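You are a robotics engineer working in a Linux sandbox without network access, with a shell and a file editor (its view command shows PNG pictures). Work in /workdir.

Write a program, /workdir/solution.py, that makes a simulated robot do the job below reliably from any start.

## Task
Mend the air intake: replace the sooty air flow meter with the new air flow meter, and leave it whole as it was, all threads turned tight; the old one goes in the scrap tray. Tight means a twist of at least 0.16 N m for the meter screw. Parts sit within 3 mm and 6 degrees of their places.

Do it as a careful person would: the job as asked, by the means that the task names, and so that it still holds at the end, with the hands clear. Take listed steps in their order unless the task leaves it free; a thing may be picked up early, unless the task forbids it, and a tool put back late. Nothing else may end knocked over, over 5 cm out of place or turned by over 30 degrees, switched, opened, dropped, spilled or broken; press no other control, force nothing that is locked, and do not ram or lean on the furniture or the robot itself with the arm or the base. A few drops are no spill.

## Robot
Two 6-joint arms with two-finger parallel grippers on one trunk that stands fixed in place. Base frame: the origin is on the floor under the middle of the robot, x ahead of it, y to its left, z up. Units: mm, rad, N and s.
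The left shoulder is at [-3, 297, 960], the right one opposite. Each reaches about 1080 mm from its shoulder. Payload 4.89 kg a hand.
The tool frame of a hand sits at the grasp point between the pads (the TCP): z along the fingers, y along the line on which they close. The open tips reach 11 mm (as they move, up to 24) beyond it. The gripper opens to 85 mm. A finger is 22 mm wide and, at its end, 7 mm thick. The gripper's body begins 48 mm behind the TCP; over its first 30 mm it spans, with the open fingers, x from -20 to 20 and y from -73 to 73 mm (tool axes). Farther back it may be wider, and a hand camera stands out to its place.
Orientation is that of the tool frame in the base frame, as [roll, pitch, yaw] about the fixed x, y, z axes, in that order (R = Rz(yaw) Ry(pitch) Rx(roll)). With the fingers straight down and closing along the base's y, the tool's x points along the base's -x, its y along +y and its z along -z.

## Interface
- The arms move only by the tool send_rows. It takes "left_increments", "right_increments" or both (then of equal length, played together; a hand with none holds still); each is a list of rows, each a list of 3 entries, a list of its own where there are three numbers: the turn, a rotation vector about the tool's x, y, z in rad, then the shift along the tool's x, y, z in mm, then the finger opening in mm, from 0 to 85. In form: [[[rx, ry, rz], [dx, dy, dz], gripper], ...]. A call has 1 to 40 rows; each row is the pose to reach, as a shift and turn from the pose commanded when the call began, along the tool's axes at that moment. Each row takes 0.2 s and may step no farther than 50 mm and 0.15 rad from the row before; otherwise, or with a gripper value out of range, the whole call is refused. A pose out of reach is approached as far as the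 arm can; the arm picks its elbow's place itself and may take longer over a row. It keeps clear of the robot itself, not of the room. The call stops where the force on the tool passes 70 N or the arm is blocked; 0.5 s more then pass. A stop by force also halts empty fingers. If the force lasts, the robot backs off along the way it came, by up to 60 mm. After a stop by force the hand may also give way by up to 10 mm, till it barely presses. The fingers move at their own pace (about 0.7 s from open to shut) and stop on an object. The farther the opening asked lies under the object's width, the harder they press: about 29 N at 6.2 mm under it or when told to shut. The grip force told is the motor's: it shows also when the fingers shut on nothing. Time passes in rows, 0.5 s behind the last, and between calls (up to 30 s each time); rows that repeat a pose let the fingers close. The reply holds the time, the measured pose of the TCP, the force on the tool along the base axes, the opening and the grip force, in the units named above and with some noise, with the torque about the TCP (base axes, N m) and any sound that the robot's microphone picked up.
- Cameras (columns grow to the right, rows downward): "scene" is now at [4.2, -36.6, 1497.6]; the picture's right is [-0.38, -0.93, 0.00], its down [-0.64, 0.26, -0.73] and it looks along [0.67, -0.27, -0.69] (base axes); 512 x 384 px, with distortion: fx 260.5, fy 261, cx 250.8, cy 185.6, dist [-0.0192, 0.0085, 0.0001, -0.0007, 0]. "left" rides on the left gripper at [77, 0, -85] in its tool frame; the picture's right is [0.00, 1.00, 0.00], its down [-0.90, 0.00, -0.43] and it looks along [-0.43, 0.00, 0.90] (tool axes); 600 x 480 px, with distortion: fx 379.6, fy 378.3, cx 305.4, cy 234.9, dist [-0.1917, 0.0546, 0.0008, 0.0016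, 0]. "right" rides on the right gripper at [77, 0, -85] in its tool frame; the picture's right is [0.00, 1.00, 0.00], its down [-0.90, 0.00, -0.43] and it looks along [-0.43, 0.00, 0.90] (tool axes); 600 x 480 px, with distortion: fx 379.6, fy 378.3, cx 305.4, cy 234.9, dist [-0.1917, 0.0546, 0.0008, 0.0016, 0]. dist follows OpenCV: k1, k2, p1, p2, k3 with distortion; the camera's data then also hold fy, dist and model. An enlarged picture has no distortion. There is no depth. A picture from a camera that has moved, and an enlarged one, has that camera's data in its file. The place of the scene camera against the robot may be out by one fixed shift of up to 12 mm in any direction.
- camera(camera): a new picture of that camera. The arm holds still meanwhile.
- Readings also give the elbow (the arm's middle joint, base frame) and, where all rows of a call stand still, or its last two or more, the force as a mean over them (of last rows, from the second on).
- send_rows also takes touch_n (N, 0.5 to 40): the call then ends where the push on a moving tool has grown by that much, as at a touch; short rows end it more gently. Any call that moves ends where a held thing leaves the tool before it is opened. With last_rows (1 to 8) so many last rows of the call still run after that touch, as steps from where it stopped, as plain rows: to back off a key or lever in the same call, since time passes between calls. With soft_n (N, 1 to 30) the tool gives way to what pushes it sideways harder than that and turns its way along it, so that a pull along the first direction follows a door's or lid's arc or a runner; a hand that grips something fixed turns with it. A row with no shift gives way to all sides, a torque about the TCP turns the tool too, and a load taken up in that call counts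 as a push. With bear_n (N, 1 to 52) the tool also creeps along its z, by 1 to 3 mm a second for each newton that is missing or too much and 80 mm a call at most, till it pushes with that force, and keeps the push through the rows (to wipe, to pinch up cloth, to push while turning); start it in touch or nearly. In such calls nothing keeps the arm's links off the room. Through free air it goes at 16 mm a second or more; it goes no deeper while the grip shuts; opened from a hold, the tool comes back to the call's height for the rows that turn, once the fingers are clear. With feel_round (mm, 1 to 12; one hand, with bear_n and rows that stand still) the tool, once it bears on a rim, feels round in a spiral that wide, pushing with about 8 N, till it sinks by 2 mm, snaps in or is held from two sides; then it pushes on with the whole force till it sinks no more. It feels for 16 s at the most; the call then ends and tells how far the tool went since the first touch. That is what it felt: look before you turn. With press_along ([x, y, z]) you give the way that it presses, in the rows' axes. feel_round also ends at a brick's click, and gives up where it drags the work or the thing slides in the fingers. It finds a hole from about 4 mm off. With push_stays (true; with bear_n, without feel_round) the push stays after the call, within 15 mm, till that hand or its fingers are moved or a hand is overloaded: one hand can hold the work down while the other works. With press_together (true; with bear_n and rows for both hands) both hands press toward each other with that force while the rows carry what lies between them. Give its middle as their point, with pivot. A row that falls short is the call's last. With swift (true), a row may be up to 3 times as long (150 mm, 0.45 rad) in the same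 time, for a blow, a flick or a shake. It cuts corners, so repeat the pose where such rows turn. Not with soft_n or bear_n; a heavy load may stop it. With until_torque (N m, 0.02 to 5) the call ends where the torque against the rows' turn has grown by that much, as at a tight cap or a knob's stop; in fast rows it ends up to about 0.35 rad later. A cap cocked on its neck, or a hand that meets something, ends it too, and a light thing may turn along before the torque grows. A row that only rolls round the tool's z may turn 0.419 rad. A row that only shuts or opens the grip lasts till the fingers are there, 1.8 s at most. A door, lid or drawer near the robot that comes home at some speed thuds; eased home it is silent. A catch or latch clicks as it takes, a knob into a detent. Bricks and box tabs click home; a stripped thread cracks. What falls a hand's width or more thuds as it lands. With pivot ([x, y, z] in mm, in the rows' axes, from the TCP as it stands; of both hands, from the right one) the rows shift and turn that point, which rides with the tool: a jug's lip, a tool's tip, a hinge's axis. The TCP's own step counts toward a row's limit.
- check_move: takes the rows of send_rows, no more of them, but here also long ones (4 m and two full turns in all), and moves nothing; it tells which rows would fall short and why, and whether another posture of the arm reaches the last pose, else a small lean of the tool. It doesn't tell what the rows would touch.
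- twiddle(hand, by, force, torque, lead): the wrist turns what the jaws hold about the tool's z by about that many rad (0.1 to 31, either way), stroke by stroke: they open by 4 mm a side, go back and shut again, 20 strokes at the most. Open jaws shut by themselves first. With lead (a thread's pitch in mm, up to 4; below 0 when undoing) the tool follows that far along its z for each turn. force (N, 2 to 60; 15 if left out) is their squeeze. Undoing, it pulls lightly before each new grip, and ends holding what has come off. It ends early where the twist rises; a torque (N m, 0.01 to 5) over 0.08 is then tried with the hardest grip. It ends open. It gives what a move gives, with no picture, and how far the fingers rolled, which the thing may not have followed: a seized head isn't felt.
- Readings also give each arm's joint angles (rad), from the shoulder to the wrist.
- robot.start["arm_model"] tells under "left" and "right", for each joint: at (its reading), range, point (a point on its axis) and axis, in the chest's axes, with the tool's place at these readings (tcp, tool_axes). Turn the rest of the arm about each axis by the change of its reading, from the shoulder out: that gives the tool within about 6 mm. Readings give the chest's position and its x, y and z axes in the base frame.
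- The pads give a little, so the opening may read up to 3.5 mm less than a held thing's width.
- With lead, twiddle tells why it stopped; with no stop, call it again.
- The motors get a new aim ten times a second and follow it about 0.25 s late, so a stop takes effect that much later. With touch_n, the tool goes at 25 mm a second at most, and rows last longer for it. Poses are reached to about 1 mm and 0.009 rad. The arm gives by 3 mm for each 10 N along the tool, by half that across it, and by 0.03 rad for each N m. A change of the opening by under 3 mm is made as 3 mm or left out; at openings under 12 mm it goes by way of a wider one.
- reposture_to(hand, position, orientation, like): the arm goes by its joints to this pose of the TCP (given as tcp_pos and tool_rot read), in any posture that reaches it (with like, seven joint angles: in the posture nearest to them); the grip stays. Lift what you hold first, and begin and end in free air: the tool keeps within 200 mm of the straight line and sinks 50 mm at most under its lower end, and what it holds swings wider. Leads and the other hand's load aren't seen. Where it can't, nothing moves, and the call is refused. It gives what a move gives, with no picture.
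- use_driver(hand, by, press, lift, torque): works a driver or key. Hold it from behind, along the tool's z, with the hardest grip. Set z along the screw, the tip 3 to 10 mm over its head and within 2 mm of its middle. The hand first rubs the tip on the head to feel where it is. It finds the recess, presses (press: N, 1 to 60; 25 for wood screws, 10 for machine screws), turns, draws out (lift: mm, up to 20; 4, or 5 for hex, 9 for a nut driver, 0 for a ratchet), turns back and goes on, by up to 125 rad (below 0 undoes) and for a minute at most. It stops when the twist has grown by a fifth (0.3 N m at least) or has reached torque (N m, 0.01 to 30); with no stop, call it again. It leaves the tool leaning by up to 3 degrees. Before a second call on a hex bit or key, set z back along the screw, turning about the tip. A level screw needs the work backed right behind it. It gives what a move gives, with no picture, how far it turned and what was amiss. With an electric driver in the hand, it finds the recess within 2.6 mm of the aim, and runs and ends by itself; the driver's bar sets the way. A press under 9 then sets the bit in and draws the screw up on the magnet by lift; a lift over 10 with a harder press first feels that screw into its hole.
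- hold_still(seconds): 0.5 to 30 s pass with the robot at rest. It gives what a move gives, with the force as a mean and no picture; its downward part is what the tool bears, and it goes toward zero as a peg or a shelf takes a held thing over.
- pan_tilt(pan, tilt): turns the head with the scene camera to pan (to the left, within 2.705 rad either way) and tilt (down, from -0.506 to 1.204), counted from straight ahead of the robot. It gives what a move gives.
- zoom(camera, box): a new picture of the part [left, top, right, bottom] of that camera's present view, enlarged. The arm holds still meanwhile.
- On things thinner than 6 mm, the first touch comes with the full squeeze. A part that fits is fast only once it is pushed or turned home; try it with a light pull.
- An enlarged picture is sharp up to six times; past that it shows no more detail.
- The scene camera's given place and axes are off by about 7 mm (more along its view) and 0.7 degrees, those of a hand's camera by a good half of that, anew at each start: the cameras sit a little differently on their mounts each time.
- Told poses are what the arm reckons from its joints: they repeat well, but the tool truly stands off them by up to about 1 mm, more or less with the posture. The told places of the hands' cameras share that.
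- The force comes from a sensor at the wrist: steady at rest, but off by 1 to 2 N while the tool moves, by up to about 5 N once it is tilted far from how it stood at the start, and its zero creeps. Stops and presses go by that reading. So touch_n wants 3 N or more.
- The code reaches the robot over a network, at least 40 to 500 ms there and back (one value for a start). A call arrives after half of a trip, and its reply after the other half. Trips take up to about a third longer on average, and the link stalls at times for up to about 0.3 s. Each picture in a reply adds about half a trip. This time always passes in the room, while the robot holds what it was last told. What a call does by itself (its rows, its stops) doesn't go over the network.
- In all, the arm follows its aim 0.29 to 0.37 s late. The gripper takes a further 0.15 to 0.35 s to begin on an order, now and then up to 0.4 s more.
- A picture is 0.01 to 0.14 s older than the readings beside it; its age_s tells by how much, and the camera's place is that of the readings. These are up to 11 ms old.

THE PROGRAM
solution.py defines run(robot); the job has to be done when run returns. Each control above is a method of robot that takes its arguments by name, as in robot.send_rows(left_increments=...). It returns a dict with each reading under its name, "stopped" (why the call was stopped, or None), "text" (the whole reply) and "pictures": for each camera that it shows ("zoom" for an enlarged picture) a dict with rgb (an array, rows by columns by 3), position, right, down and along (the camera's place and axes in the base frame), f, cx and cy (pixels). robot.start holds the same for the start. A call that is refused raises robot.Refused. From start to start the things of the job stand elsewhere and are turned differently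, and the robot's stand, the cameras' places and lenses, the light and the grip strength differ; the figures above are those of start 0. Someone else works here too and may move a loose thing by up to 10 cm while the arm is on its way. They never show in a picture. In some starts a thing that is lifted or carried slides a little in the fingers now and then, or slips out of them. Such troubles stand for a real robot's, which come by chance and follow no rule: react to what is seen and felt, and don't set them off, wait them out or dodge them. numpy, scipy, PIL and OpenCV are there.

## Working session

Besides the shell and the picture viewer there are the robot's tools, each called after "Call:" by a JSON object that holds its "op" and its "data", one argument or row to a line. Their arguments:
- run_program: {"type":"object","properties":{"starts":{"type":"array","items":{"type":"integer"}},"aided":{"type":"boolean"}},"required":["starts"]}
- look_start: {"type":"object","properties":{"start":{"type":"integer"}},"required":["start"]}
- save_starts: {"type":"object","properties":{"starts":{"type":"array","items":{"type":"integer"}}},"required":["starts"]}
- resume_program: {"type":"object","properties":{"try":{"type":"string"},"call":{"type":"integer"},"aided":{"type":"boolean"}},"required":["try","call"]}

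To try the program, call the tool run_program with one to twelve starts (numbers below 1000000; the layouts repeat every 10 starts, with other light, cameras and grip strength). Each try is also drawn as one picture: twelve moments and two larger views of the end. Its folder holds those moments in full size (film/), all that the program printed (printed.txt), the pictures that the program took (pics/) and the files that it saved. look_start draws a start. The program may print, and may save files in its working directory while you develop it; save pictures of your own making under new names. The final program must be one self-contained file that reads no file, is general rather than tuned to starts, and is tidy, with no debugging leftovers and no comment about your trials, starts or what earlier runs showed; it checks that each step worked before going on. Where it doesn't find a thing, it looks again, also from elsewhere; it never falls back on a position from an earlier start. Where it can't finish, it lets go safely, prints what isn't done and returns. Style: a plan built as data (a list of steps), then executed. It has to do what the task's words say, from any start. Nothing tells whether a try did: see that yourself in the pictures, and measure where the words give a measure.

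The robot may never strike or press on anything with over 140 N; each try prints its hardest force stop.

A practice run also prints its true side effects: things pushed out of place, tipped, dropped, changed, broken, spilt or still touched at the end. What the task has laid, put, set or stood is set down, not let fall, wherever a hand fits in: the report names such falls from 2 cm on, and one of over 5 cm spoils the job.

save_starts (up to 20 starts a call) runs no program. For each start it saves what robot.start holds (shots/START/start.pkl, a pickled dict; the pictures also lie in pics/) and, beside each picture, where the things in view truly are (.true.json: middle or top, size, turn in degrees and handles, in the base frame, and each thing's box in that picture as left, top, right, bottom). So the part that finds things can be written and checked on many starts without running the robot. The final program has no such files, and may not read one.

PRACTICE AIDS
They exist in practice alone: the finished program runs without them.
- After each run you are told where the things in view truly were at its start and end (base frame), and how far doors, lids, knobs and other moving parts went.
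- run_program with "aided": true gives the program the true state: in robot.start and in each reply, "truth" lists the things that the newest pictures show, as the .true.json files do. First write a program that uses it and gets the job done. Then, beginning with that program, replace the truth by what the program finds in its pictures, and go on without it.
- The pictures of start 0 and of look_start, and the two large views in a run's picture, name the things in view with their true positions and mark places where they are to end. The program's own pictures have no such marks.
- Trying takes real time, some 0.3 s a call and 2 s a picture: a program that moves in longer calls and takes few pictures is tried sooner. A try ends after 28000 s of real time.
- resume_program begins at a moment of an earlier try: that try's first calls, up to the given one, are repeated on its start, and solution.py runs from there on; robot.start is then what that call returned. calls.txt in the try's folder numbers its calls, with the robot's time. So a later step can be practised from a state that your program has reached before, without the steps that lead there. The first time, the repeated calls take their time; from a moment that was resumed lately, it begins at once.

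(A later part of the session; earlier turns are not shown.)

```bash
cd /workdir/dev; ls; wc -l p*.py; cat p00_head.py p10_arm.py
```

```text
base.py
brief.sh
build.py
cover.pkl
e1.py
e10.py
e11.py
e12.py
e13.py
e14.py
e15.py
e16.py
e17.py
e18.py
e19.py
e2.py
e20.py
e21.py
e22.py
e23.py
e24.py
e25.py
e26.py
e27.py
e3.py
e4.py
e5.py
e6.py
e7.py
e8.py
e9.py
ed.py
handles.pkl
kin2.py
kin_test.py
lib.py
mont.py
mount16.npy
mount2.npy
mount20.npy
mount21.npy
mount22.npy
mount23.npy
mount24.npy
mount25.npy
mount26.npy
mount27.npy
mount28.npy
mount29.npy
mount4.npy
mount5.npy
nopad.py
old
old2
old3
p00_head.py
p10_arm.py
p20_view.py
p25_eye.py
p30_shape.py
p35_things.py
p40_room.py
p50_sight.py
p60_job.py
p62_driver.py
p64_screws.py
p90_plan.py
pic_at.py
plan_view.py
pose_029_start42.pkl
pose_029_start43.pkl
show.sh
t1.py
t10.py
t11.py
t12.py
t13.py
t14.py
t15.py
t16.py
t17.py
t18.py
t19.py
t2.py
t20.py
t21.py
t22.py
t23.py
t24.py
t25.py
t26.py
t27.py
t28.py
t29.py
t3.py
t30.py
t31.py
t32.py
t33.py
t34.py
t35.py
t36.py
t37.py
t38.py
t39.py
t4.py
t40.py
t41.py
t42.py
t43.py
t44.py
t45.py
t5.py
t6.py
t7.py
t8.py
t9.py
triples.pkl
x1.py
x2.py
x3.py
x4.py
x5.py
x6.py
xdev.py
xtra.py
    12 p00_head.py
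   306 p10_arm.py
   192 p20_view.py
    41 p25_eye.py
   280 p30_shape.py
   181 p35_things.py
   174 p40_room.py
   437 p50_sight.py
   378 p60_job.py
   144 p62_driver.py
   173 p64_screws.py
    50 p90_plan.py
     8 pic_at.py
    17 plan_view.py
  2393 total
"""Replace the sooty air flow meter of the air intake with the new one."""
import collections
import functools
import itertools
import math

import cv2
import numpy as np
from scipy import ndimage
from scipy.optimize import least_squares
from scipy.spatial import ConvexHull
from scipy.spatial.transform import Rotation


# ---------------------------------------------------------------- geometry

UP = np.array([0.0, 0.0, 1.0])
CAMERA_AT = np.array([77.0, 0.0, -85.0])
GIVE = 0.3  # mm that an arm gives along the tool for each N


class Trouble(Exception):
    """A step did not work out."""


class Cramped(Trouble):
    """The fingers cannot get round a thing."""


class Slipped(Trouble):
    """The thing in the fingers has left them, at about the given pose."""

    def __init__(self, name, pose):
        super().__init__(f"the {name} slipped out of the fingers")
        self.name, self.pose = name, pose


def unit(v):
    v = np.asarray(v, float)
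    return v / np.linalg.norm(v)


def turn(vector):
    return Rotation.from_rotvec(vector).as_matrix()


def turn_of(matrix):
    return Rotation.from_matrix(matrix).as_rotvec()


def rz(angle):
    return turn([0.0, 0.0, angle])


def heading(yaw):
    return np.array([math.cos(yaw), math.sin(yaw), 0.0])


def yaw_of(v):
    return math.atan2(v[1], v[0])


def wrap(angle, period=2 * math.pi):
    return (angle + period / 2) % period - period / 2


def flat(v):
    return np.array([v[0], v[1], 0.0])


def at_height(p, z):
    return np.array([p[0], p[1], z])


def facing(yaw, lean=0.0):
    """Tool axes with the fingers down, leaning towards yaw, and the camera behind them."""
    return rz(yaw + math.pi) @ np.diag([1.0, -1.0, -1.0]) @ turn([0.0, -lean, 0.0])


def finger_reach(width):
    """How far the finger tips stand beyond the TCP at this opening."""
    return 24.0 - 57.15 + math.sqrt(57.15 ** 2 - (width / 2 - 6.5) ** 2)


class Pose:
    """Where a thing is: its origin and its axes."""

    def __init__(self, p, R=None):
        self.p, self.R = np.array(p, float), np.eye(3) if R is None else np.array(R, float)

    def __call__(self, points):
        return np.asarray(points, float) @ self.R.T + self.p

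    def __matmul__(self, other):
        return Pose(self(other.p), self.R @ other.R)

    def inverse(self):
        return Pose(-self.p @ self.R, self.R.T)

    @property
    def yaw(self):
        return yaw_of(self.R[:, 0])

    @property
    def tilt(self):
        return math.acos(min(1.0, max(-1.0, self.R[2, 2])))

    def moved(self, shift):
        return Pose(self.p + shift, self.R)

    def backed(self, distance):
        """The same pose, that far back along its own z."""
        return self.moved(-distance * self.R[:, 2])


class Chain:
    """Kinematics of one arm, from the model that the robot gives."""

    def __init__(self, model, chest, axes):
        self.used = [i for i, a in enumerate(model["axis"]) if np.linalg.norm(a) > 0.5]
        self.zero = np.array(model["at"])[self.used]
        self.range = np.array(model["range"])[self.used]
        self.points = np.array(model["point"])[self.used] @ axes + chest
        self.axes = np.array([unit(model["axis"][i]) for i in self.used]) @ axes
        self.tcp = np.array(model["tcp"]) @ axes + chest
        self.tool = Rotation.from_matrix(axes.T @ np.array(model["tool_axes"]).T).as_matrix()
        self.roll_sign = math.copysign(1.0, self.axes[5] @ self.tool[:, 2])
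        self.span = np.linalg.norm(np.diff(np.vstack([self.points[1:], self.tcp]), axis=0), axis=1).sum()

    def forward(self, q):
        turns = turn(self.axes * (q - self.zero)[:, None])
        R, t, points, axes = np.eye(3), np.zeros(3), [], []
        for point, axis, step in zip(self.points, self.axes, turns):
            points.append(R @ point + t)
            axes.append(R @ axis)
            t = t + R @ (point - step @ point)
            R = R @ step
        return R @ self.tcp + t, R @ self.tool, np.array(points), np.array(axes)

    def solve(self, tool, q):
        """Joint angles near q for a pose, or None. The last joint is left unbounded."""
        low, high = self.range[:, 0].copy(), self.range[:, 1].copy()
        low[2], low[5], high[5] = 0.12, -20.0, 20.0
        q = np.clip(q, low, high)
        for _ in range(40):
            here, axes_now, points, axes = self.forward(q)
            miss = np.r_[tool.p - here, 300 * turn_of(tool.R @ axes_now.T)]
            if np.linalg.norm(miss) < 0.3:
                return q
            J = np.c_[np.cross(axes, here - points), 300 * axes].T
            step = np.linalg.solve(J.T @ J + 25 * np.eye(6), J.T @ miss)
            q = np.clip(q + step * min(1.0, 0.4 / np.abs(step).max()), low, high)
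        return None

    def allows(self, q, margin=0.04):
        return q is not None and np.all(q > self.range[:, 0] + margin) and np.all(q < self.range[:, 1] - margin)

    def posture(self, tool):
        """Joint angles for a pose in the usual elbow-up posture, or None if out of reach."""
        if np.linalg.norm(tool.p - self.points[1]) > self.span:
            return None
        q = self.solve(tool, self.zero)
        if q is not None:
            q[5] = wrap(q[5])
        return q if self.allows(q, 0.08) else None

    def line(self, start, q, goal):
        """A straight move as a function of 0 to 1, rolled the way round that the last joint
        allows, and the angle that it turns through."""
        z = start.R.T @ goal.R[:, 2]
        swing = np.cross(UP, z)
        swing *= math.atan2(np.linalg.norm(swing), z[2]) / max(np.linalg.norm(swing), 1e-9)
        roll = turn_of((start.R @ turn(swing)).T @ goal.R)[2]

        def along(s):
            return Pose(start.p + s * (goal.p - start.p), start.R @ turn(s * swing) @ rz(s * roll))

        if abs(q[5]) + abs(roll) + np.linalg.norm(swing) > 2.0:
            for s in (0.25, 0.5, 0.75, 1.0):
                solved = self.solve(along(s), q)
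                q = q if solved is None else solved
            if abs(q[5]) > math.pi:
                roll -= math.copysign(2 * math.pi, q[5]) * self.roll_sign
        return along, math.hypot(np.linalg.norm(swing), roll)


# ---------------------------------------------------------------- one arm

class Arm:
    """One arm with its gripper: moves in base coordinates and keeps the newest readings."""

    def __init__(self, robot, side):
        self.robot, self.side = robot, side
        start = robot.start
        self.chain = Chain(start["arm_model"][side], np.array(start["chest position"], float),
                           np.array(start["chest axes"], float))
        self.base = flat(self.chain.points[0])
        self.read(start)
        self.opening = min(85.0, self.width)
        self.aim, self.landings = self.tool, 1
        self.load = self.stopped = None

    def read(self, reply):
        self.tool = Pose(reply[self.side + "_tcp_pos"],
                         Rotation.from_euler("xyz", reply[self.side + "_tool_rot"]).as_matrix())
        self.force = np.array(reply[self.side + "_contact_force"], float)
        self.moment = np.array(reply[self.side + "_moment"], float)
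        self.width = float(reply[self.side + "_width"])
        self.q = np.array(reply[self.side + "_joint angles"], float)[self.chain.used]
        return reply

    @property
    def roll(self):
        """How far the last joint has turned the tool about its z."""
        return self.chain.roll_sign * self.q[5]

    def call(self, name, **arguments):
        """Use a control that moves this arm; raises Slipped if its load has gone."""
        try:
            reply = self.read(getattr(self.robot, name)(**arguments))
        except self.robot.Refused as refusal:
            raise Trouble(f"the robot refused {name}: {refusal}")
        self.aim, self.landings, self.stopped = self.tool, 1, reply["stopped"]
        self.check_load()
        return reply

    def check_load(self):
        if self.load and self.width < 0.6 * self.load.width:
            lost, self.load = self.load, None
            raise Slipped(lost.name, self.tool @ lost.in_hand)

    def send(self, rows, **options):
        """Play rows of (turn, shift) in the tool's axes. Each call lands a little off its aim,
        so the commanded pose is tracked as a running mean of the landings."""
        aim, landings = self.aim @ Pose(rows[-1][1], turn(rows[-1][0])), self.landings
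        reply = self.call("send_rows", **self.increments(rows), **options)
        off, twist = self.tool.p - aim.p, turn_of(aim.R.T @ self.tool.R)
        if reply["stopped"]:
            return reply
        if "bear_n" in options:
            self.aim, self.landings = aim.backed(-(off - GIVE * self.force) @ aim.R[:, 2]), landings
        elif np.linalg.norm(off) < 1.6 and np.linalg.norm(twist) < 0.025:
            self.landings = min(landings + 1, 4)
            self.aim = Pose(aim.p + off / self.landings, aim.R @ turn(twist / self.landings))
        return reply

    def path(self, goals, step, pace):
        """Poses on straight lines through some goals, at most step mm and pace rad apart."""
        poses, start, q = [], self.aim, self.q
        for goal in goals:
            along, angle = self.chain.line(start, q, goal)
            n = max(1, math.ceil(max(np.linalg.norm(goal.p - start.p) / step, angle / pace)))
            poses += [along(k / n) for k in range(1, n + 1)]
            start, q = goal, self.chain.posture(goal)
            q = self.q if q is None else q
        return poses

    def rows_to(self, poses):
        """Rows through some poses; their turns run on past half a turn without a jump."""
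        rows, last = [], np.zeros(3)
        for row in (self.aim.inverse() @ pose for pose in poses):
            short = turn_of(row.R)
            last = short - 2 * math.pi * unit(short) if np.linalg.norm(short - last) > math.pi else short
            rows.append((last, row.p))
        return rows

    def increments(self, rows):
        return {self.side + "_increments": [[[float(x) for x in r], [float(x) for x in d], self.opening] for r, d in rows]}

    def reaches(self, goals):
        """Whether the robot, which keeps clear of itself, would let the arm through some poses."""
        try:
            reply = self.robot.check_move(**self.increments(self.rows_to(self.path(goals, 90.0, 0.35)[:40])))
        except self.robot.Refused:
            return False
        return "would fall short" not in reply["text"]

    def move(self, *goals, step, **options):
        """Go along straight lines through some poses; returns why it stopped, or None."""
        poses = self.path(goals, step, 0.14)
        for first in range(0, len(poses), 40):
            stopped = self.send(self.rows_to(poses[first:first + 40]), **options)["stopped"]
            if stopped:
                return stopped
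        return None

    def arrives(self, goals, step=None, within=2.5):
        """A move through free air; returns whether it ends that close to the last pose."""
        for way in (goals, goals[-1:]):
            stopped = self.move(*way, step=step or (32.0 if self.load else 45.0))
            if stopped:
                raise Trouble(f"the {self.side} arm was stopped: {stopped}")
            miss = goals[-1].inverse() @ self.tool
            off = max(np.linalg.norm(miss.p), 85.0 * np.linalg.norm(turn_of(miss.R)))
            if not within < off < 30.0:
                break
        return off <= within

    def go(self, goal, step=None):
        if not self.arrives([goal], step):
            raise Trouble(f"the {self.side} arm does not reach {np.round(goal.p)}")

    def feel(self, goal, force=5.0, step=3.0):
        """Go towards a pose till something is touched; returns how far short it stopped."""
        start = self.tool.p
        self.move(goal, step=step, touch_n=force)
        return float((goal.p - self.tool.p) @ unit(goal.p - start))

    def grip(self, opening):
        self.opening = float(opening)
        self.send([(np.zeros(3), np.zeros(3))])
        return self.width

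    def rest(self, seconds=0.5):
        """The mean force while the robot stands still."""
        self.read(self.robot.hold_still(seconds=seconds))
        self.check_load()
        return self.force
```

```bash
cd /workdir/dev; cat p35_things.py p40_room.py
```

```text
# ---------------------------------------------------------------- the things of the job

def pipe(radius, x, z):
    return lathe([(radius, x[0]), (radius, x[1])], sides=16)[:, [2, 0, 1]] + [0, 0, z]


# A meter's origin lies on its probe's axis under the flange; y points to the connector.
EARS = np.array([[-25.0, 5.0, 0.0], [24.0, -11.0, 0.0]])
EAR_TOP, PROBE, HEAD_TOP = 6.2, 44.0, 18.0
METER = [block((-13.7, 13.7), (-12.7, 12.7), (0, 17.8), 1.5), block((-11.6, 11.6), (10, 26.8), (4.3, 13.6), 1.4),
         lathe([(8.0, 0), (8.0, 2.1 - PROBE), (5.9, -PROBE)], sides=20),
         slab([(-13, -11.4), (-13, 11.7), (-22, 10.1), (-22, 0.6)], (0, 6.1)),
         slab([(13, -11.2), (13, 11.0), (21, -7.1), (21, -16.1)], (0, 6.1))]
METER += [lathe([(6.5, 0), (6.5, 6.1)], x, y, 16) for x, y, _ in EARS]

# The intake shares the frame of the meter that sits in it.
SEAT = 95.0
INTAKE = [block((-141, 104), (-60, 60), (-SEAT, 6 - SEAT)), pipe(35, (-50, 90), -42), pipe(41, (-132, -48), -42),
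          block((68, 76), (-44, 44), (-89, 2))]

# A screw's origin is the middle of its head's top, which stands this high over a meter's flange.
SCREW_TIGHT, SCREW_FREE = 10.2, 15.0
SCREW_HEAD, SCREW_LENGTH, SCREW_RING, PITCH = 9.0, 15.5, 3.25, 0.8
RECESS, STROKE, TIGHT = 3.4, 1.5 * math.pi, 0.16
SCREW = [lathe([(3.8, 0), (4.5, -1), (4.5, -3.7)], sides=12), lathe([(2.5, -3.7), (2.5, -SCREW_LENGTH)], sides=12)]

# The driver's origin is its tip; its flats face y and every 60 degrees from there.
HEXAGON = [15.25 * heading(k * math.pi / 3)[:2] for k in range(6)]
HANDLE = [np.vstack([slab(HEXAGON, (79.5, 119.2)), lathe([(13.4, 75.4), (12.9, 122.5), (9.5, 126.2)], sides=18)]),
          lathe([(11.0, 56), (12.3, 60.6), (10.6, 69)], sides=18)]
HANDLE_MIDDLE = 100.0
SHANK = [lathe([(2.8, 6.6), (3, 7.5), (3, 56)], sides=16)]
DRIVER = HANDLE + [lathe([(0.8, 0), (3, 7), (3, 56)], sides=12)]

# What stands on the bench has its origin on the bench.
STAND_TOP, STAND_HOLE = 50.0, 9.75
STAND = [block((-42, 42), (-70, 70), (0, STAND_TOP))]
STAND_HOLES = np.array([[0.0, -36.0, STAND_TOP], [0.0, 36.0, STAND_TOP]])
RACK_TOP, RACK_DEPTH, RACK_HOLE = 60.0, 55.0, 3.4
RACK = [block((-45, 45), (-30, 30), (0, RACK_TOP)), block((-45, 45), (-70, -30), (0, 20))]
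TRAY_FLOOR = 4.0
TRAY = [block((-68, 68), (-53, 53), (0, TRAY_FLOOR))]
TRAY += [block(x, y, (0, 25)) for s in (-1, 1) for x, y in (((s * 62, s * 69), (-50, 50)), ((-65, 65), (s * 47, s * 54)))]
LEAFLET = [np.array([[x, y, z] for x in (-210, 210) for y, z in ((0, 0), (160, 0), (153, 265))], float)]
BENCH = [block((-3000, 3000), (-3000, 3000), (-100, 0))]

Kind = collections.namedtuple("Kind", "parts seen feature levels height period")
KINDS = {
    "stand": Kind(STAND, STAND, warmth, np.arange(0.1, 0.6, 0.07), 0.0, math.pi),
    "rack": Kind(RACK, RACK, warmth, np.arange(0.1, 0.6, 0.07), 0.0, 2 * math.pi),
    "tray": Kind(TRAY, [np.vstack(TRAY)], redness, np.arange(0.35, 0.9, 0.13), 0.0, math.pi),
    "leaflet": Kind(LEAFLET, [LEAFLET[0][[0, 2, 3, 5]]], whiteness, np.arange(0.1, 0.9, 0.04), 0.0, 2 * math.pi),
    "intake": Kind(INTAKE, INTAKE, blackness, np.arange(0.2, 1.2, 0.14), SEAT, 2 * math.pi),
    "driver": Kind(DRIVER, HANDLE, greenness, np.arange(0.2, 0.65, 0.1), RACK_TOP - RACK_DEPTH, 0.1),
    "new meter": Kind(METER, METER, greyness, np.arange(-0.4, 1.8, 0.15), None, None),
    "old meter": Kind(METER, METER, drabness, np.arange(-0.1, 1.0, 0.15), None, None),
}
EDGES = {"driver": (greenness, 0.05), "new meter": (darkness, 0.08), "old meter": (drabness, 0.08)}

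Grasp = collections.namedtuple("Grasp", "tool width cost")


def grasp_at(tips, along, closing, width, cost=0.0):
    """A grasp in a thing's frame: where the shut finger tips are, and the ways in which the
    fingers point and close."""
    along, closing = unit(along), unit(closing)
    axes = np.column_stack([np.cross(closing, along), closing, along])
    return Grasp(Pose(np.asarray(tips, float) - finger_reach(width) * along, axes), width, cost)


def head_grasps():
    """Across a meter's head above the wings, or from the head's back to the connector's end."""
    for side in (-1, 1):
        for angle in np.radians(np.arange(-90, 91, 15)):
            s, c = math.sin(angle), math.cos(angle)
            yield grasp_at([0, -6 * s, 8 + 11 * abs(s)], [0, -s, -c], [side, 0, 0], 28.0, 0.1)
            if angle < 1.4:
                yield grasp_at([-9 * s, 7, 3.8 + 11 * abs(s)], [-s, 0, -c], [0, side, 0], 40.0)


def probe_grasps():
    """Across a meter's probe, or from its end to the head's top: good only for moving the meter."""
    for side, angle in itertools.product((-1, 1), np.radians(np.arange(7, 360, 15))):
        inward = heading(angle)
        yield grasp_at(4.5 * inward + (HEAD_TOP - PROBE) / 2 * UP, inward, side * UP, HEAD_TOP + PROBE, 0.4)
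        for pitch, depth in ((-0.35, 32.0), (0.0, 31.0), (0.0, 23.0), (0.0, 15.5), (0.4, 28.0), (0.8, 28.0)):
            along = math.cos(pitch) * inward + math.sin(pitch) * UP
            yield grasp_at(4.5 * along - depth * UP, along, side * np.cross(inward, UP), 16.0, 0.3)


def connector_grasps():
    """Across a meter's connector: good only for moving the meter."""
    for side, angle in itertools.product((-1, 1), np.radians(np.arange(-90, 91, 22.5))):
        s, c = math.sin(angle), math.cos(angle)
        yield grasp_at([6 * s, 14.5 + 11 * abs(s), 9], [s, -c, 0], side * UP, 9.3, 0.5)
        yield grasp_at([0, 14.5 + 11 * abs(s), 9 + 4 * s], [0, -c, s], [side, 0, 0], 23.2, 0.5)


def ear_grasps():
    """On the faces of an ear, with the fingers beside the head: good only for moving the meter."""
    body = Solid(METER[:3], Pose(np.zeros(3)))
    for ear, side, angle in itertools.product(EARS, (-1, 1), np.radians(np.arange(7, 360, 15))):
        along, across = heading(angle), heading(angle + math.pi / 2)
        for aside in (0.0, 4.0, -4.0, 7.0, -7.0):
            tips = ear + EAR_TOP / 2 * UP + 4.0 * along + aside * across
            fingers = [tips + x * across - back * along + z * UP for x in (-11, 0, 11) for back in (0, 15, 30, 45) for z in (-5, 5)]
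            if body.distance(np.array(fingers)).min() > 2.0:
                yield grasp_at(tips, along, side * UP, EAR_TOP, 0.7)
                break


def driver_grasps(leans):
    """On the handle, best on its flats, with the fingers leaning away from the blade's line."""
    for k, lean, depth in itertools.product(range(12), leans, (13.0, 8.0, 3.0)):
        closing = heading(math.pi / 2 + k * math.pi / 6)
        along = math.sin(lean) * np.cross(closing, UP) - math.cos(lean) * UP
        tips = (HANDLE_MIDDLE + 2.0 - 14.0 * math.cos(lean) ** 8) * UP + depth * along
        yield grasp_at(tips, along, closing, 30.5 if k % 2 else 27.0, 1.0 * (k % 2) + (13.0 - depth) / 10)


def blade_grasps():
    """Across the driver's blade: good only for moving the driver."""
    for k, side, lean in itertools.product(range(18), (-1, 1), np.radians([65, 90, 115, 135])):
        closing = heading(k * math.pi / 9)
        along = side * math.sin(lean) * np.cross(closing, UP) - math.cos(lean) * UP
        yield grasp_at(32.0 * UP + 6.0 * along, along, closing, 6.0, 1.5)


HEAD_GRASPS = list(head_grasps())
METER_GRASPS = HEAD_GRASPS + list(probe_grasps()) + list(connector_grasps()) + list(ear_grasps())
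RACK_GRASPS = list(driver_grasps(np.radians(np.arange(0, 56, 5))))
LYING_GRASPS = list(driver_grasps(np.radians([45, 60, 75, 90])))
DRIVER_GRASPS = LYING_GRASPS + list(driver_grasps(np.radians([110, 128, -45, -65, -90, -110, -128]))) + list(blade_grasps())


def drives_well(in_hand, width):
    """Whether the driver sits in the fingers straight and deep enough, and on its flats."""
    return in_hand.tilt > math.pi - 0.07 and np.linalg.norm(in_hand.p[:2]) < 4.5 and in_hand.p[2] < 116.0 and width < 29.0


class Load:
    """What a hand holds: its pose in the tool's frame, and the opening at which it is held."""

    def __init__(self, name, parts, in_hand, width):
        self.name, self.parts, self.in_hand, self.width = name, parts, in_hand, width
        self.points, self.handle = skin(parts, 7.0), in_hand

    @property
    def shows_handle(self):
        """Whether this is the driver, held by its handle with the blade in the camera's view."""
        return self.name == "driver" and self.width > 20.0 and self.in_hand.R[:, 2] @ unit([-1, 0, -1]) > 0.55

    def square_handle(self, width):
        """The opening tells whether the pads lie on the flats of the driver's handle or on its edges."""
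        off = yaw_of(self.handle.R[1]) - (math.pi / 2 if width < 29.0 else 0.0)
        twist = Pose(np.zeros(3), rz(wrap(off, math.pi / 3)))
        self.in_hand, self.handle, self.width = self.in_hand @ twist, self.handle @ twist, width


# What points up in a meter that lies at rest; the first, with the connector up, is the handiest.
RESTS = [(0.13, 0.98, 0.15), (0.0, -0.93, 0.37), (0.57, -0.72, 0.39), (-0.82, -0.49, 0.3)]


def lying_meters(place, rests=RESTS):
    """Poses at which a meter rests on its probe's end and one side of its head, about a place."""
    corners = np.vstack(METER)
    poses = []
    for up in map(unit, rests):
        axes = turn(math.acos(up[2]) * unit(np.cross(up, UP)))
        turned = corners @ axes.T
        origin = -at_height((turned.min(axis=0) + turned.max(axis=0)) / 2, turned[:, 2].min())
        poses += [Pose(place, rz(yaw)) @ Pose(origin, axes) for yaw in np.radians(np.arange(0, 360, 30))]
    return poses


def lying_drivers(place):
    """Poses at which the driver lies on its handle, about a place."""
    return [Pose(place + 14.0 * UP, rz(yaw) @ turn([math.pi / 2, 0, 0]) @ rz(roll)) @ Pose(-70.0 * UP)
            for yaw, roll in itertools.product(np.radians(np.arange(0, 360, 30)), repeat=2)]


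# ---------------------------------------------------------------- keeping clear of things

def hand_balls(opening):
    """Groups of balls (x, y, z, radius) in the tool's axes that cover fingers, body and camera."""
    half = min(opening, 85.0) / 2
    tip = finger_reach(2 * half)
    fingers = [[(x, s * (half + y), tip - z, 0) for x in (-11, 0, 11) for y in (0, 7.5) for z in (0, 10, 20, 30)]
               + [(0, s * (half + 13), tip - 44, 13), (0, s * (half + 15), tip - 62, 15)] for s in (-1, 1)]
    body = [(0, y, -68, 21) for y in (-half - 10, -20, 0, 20, half + 10)] + [(0, 0, -110, 40), (0, 0, -150, 42)]
    others = [body, [(82, 0, -97, 27), (50, 0, -120, 25)], [(0, 0, -195, 42), (0, 0, -245, 50)]]
    return [np.array(group, float) for group in fingers + others]


def round_balls(balls):
    """A convex part round some balls."""
    ways = np.array([w for w in itertools.product((-1, 0, 1), repeat=3) if any(w)], float)
    ways /= np.linalg.norm(ways, axis=1, keepdims=True)
    return (balls[:, None, :3] + balls[:, None, 3:] * ways).reshape(-1, 3)


def hand_parts(tool, opening):
    return [tool(round_balls(group)) for group in hand_balls(opening)]


def arm_balls(arm, q):
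    """Balls in the room that cover an arm's wrist and forearm."""
    joints = arm.chain.forward(q)[2]
    line = np.vstack([np.linspace(joints[4], joints[3], 3), np.linspace(joints[3], joints[2], 6)[1:]])
    return np.c_[line, np.full(len(line), 52.0)]


Stance = collections.namedtuple("Stance", "tool ray cost swing")


class Room:
    """The things whose places are known, and ways for the arms between them."""

    def __init__(self):
        self.things, self.failures = {}, []

    def __getitem__(self, name):
        return self.things[name].pose

    def __contains__(self, name):
        return name in self.things

    def put(self, name, pose, parts=None):
        self.things[name] = Solid(parts or KINDS[name].parts, pose)

    def put_arm(self, arm):
        balls = arm_balls(arm, arm.q)
        parts = hand_parts(arm.tool, arm.width) + [round_balls(balls[:3]), round_balls(balls[2:])]
        self.put(arm.side + " arm", Pose(np.zeros(3)), parts)

    def failures_near(self, tool):
        """How often an arm has failed to get to a tool pose much like this one."""
        return sum(np.linalg.norm(tool.p - other.p) < 80.0 and np.trace(tool.R.T @ other.R) > 2.95 for other in self.failures)

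    def remove(self, name):
        self.things.pop(name, None)

    def others(self, *names):
        return [solid for name, solid in self.things.items() if name not in names]

    def gap(self, balls, skip=()):
        return min([(solid.distance(balls[:, :3]) - balls[:, 3]).min() for solid in self.others(*skip)] + [200.0])

    def hand_gap(self, tool, opening, skip=()):
        balls = np.vstack(hand_balls(opening))
        return self.gap(np.c_[tool(balls[:, :3]), balls[:, 3]], skip)

    def clearance(self, arm, tool, opening=None, skip=(), q=None, loaded=True):
        """The least gap that an arm and its load keep at a pose; -inf if it is out of reach."""
        gap = self.hand_gap(tool, max(arm.opening, arm.width) if opening is None else opening, skip)
        if loaded and arm.load:
            points = (tool @ arm.load.in_hand)(arm.load.points)
            gap = min(gap, self.gap(np.c_[points, np.zeros(len(points))], skip))
        if gap < -5.0:
            return gap
        q = arm.chain.posture(tool) if q is None else q
        return -math.inf if q is None else min(gap, self.gap(arm_balls(arm, q), skip))

    def passes(self, arm, goals, least):
        """Whether an arm gets through some poses on straight lines, keeping that clear."""
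        start, q = arm.aim, arm.q
        for goal in goals:
            along, angle = arm.chain.line(start, q, goal)
            n = max(1, math.ceil(max(np.linalg.norm(goal.p - start.p) / 18.0, angle / 0.15)))
            for k in range(1, n + 1):
                q = arm.chain.solve(along(k / n), q)
                if not arm.chain.allows(q, 0.01) or self.clearance(arm, along(k / n), q=q) < least:
                    return False
            start = goal
        return True

    def ways(self, arm, goal):
        """Ways to a pose, the simplest first: straight, over the top, or by way of the arm's front."""
        def raised(tool, height):
            tool = Pose(at_height(tool.p, max(height, tool.p[2])), tool.R)
            for _ in range(10):
                if arm.chain.posture(tool) is not None:
                    break
                tool = tool.moved(15.0 * unit(flat(arm.base - tool.p)))
            return tool

        yield [goal]
        level = self["bench"].p[2] if "bench" in self else arm.aim.p[2] - 200.0
        for upright in (False, True):
            for height in level + np.array([150.0, 200.0, 260.0, 320.0]):
                way = [raised(arm.aim, height), raised(goal, height), goal]
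                if upright:
                    middle = flat(way[0].p + way[1].p) / 2 - arm.base
                    near = arm.base + min(np.linalg.norm(middle), 680.0) * unit(middle)
                    way.insert(1, Pose(at_height(near, height), facing(yaw_of(middle))))
                yield way

    def way_to(self, arm, goal):
        """A way through free air to a pose, or None."""
        ends = min(self.clearance(arm, arm.aim, q=arm.q), self.clearance(arm, goal))
        for least in (18.0, 8.0) if ends > -math.inf else ():
            for way in self.ways(arm, goal):
                if self.passes(arm, way, min(least, ends - 1.0)) and arm.reaches(way):
                    return way
        return None

    def travel(self, arm, goal, opening=None):
        """Take an arm to a pose through free air."""
        if opening is not None and abs(opening - arm.opening) > 0.5:
            arm.opening = float(opening)
        way = self.way_to(arm, goal)
        if way is None or not arm.arrives(way):
            self.failures.append(goal)
            raise Trouble(f"the {arm.side} arm finds no way to {np.round(goal.p)}")

    def stances(self, arm, target, distance, pitch, upright, skip):
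        """Tool poses from which the hand's camera sees a point, about pitch away from straight down."""
        outward = yaw_of(target - arm.base)
        screens = [solid for solid in self.others(*skip) if solid.distance(target[None])[0] > 3.0]
        for swing, more, farther in itertools.product(np.radians(np.arange(-150, 151, 30)), (0.0, 0.25, 0.5), (0.0, 50.0)):
            ray = math.sin(pitch + more) * heading(outward + swing) - math.cos(pitch + more) * UP
            axes = facing(outward + swing, more if upright else pitch + more - math.radians(14))
            camera = target - (distance + farther) * ray
            if not any(solid.hides(camera, target[None])[0] for solid in screens):
                cost = (1.5 if upright else 0.7) * more + farther / 400 + 0.01 * abs(swing)
                yield Stance(Pose(camera - axes @ CAMERA_AT, axes), ray, cost, swing)

    def spread(self, arm, stances, visited, count):
        """Takes clear stances out of a list, as unlike each other and those visited as may be."""
        def worth(stance):
            if visited + chosen:
                return min(np.linalg.norm(stance.ray - other.ray) for other in visited + chosen) - 1.5 * stance.cost
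            return -stance.cost - 0.05 * abs(abs(stance.swing) - math.pi / 2)

        chosen = []
        while stances and len(visited + chosen) < count:
            stance = stances.pop(max(range(len(stances)), key=lambda k: worth(stances[k])))
            if self.clearance(arm, stance.tool) > 18.0:
                chosen.append(stance)
        chosen.sort(key=lambda stance: stance.swing)
        if chosen and np.trace(arm.aim.R.T @ chosen[-1].tool.R) > np.trace(arm.aim.R.T @ chosen[0].tool.R):
            chosen.reverse()
        return chosen

    def tour(self, arm, target, distance, pitch, count, upright=False, skip=()):
        """Takes the hand's camera round a point, and yields at each of so many stops; pitch is in degrees."""
        stances, visited = list(self.stances(arm, target, distance, math.radians(pitch), upright, skip)), []
        for _ in range(5):
            for stance in self.spread(arm, stances, visited, count):
                way = self.way_to(arm, stance.tool)
                if way and arm.arrives(way, within=20.0):
                    visited.append(stance)
                    yield
```

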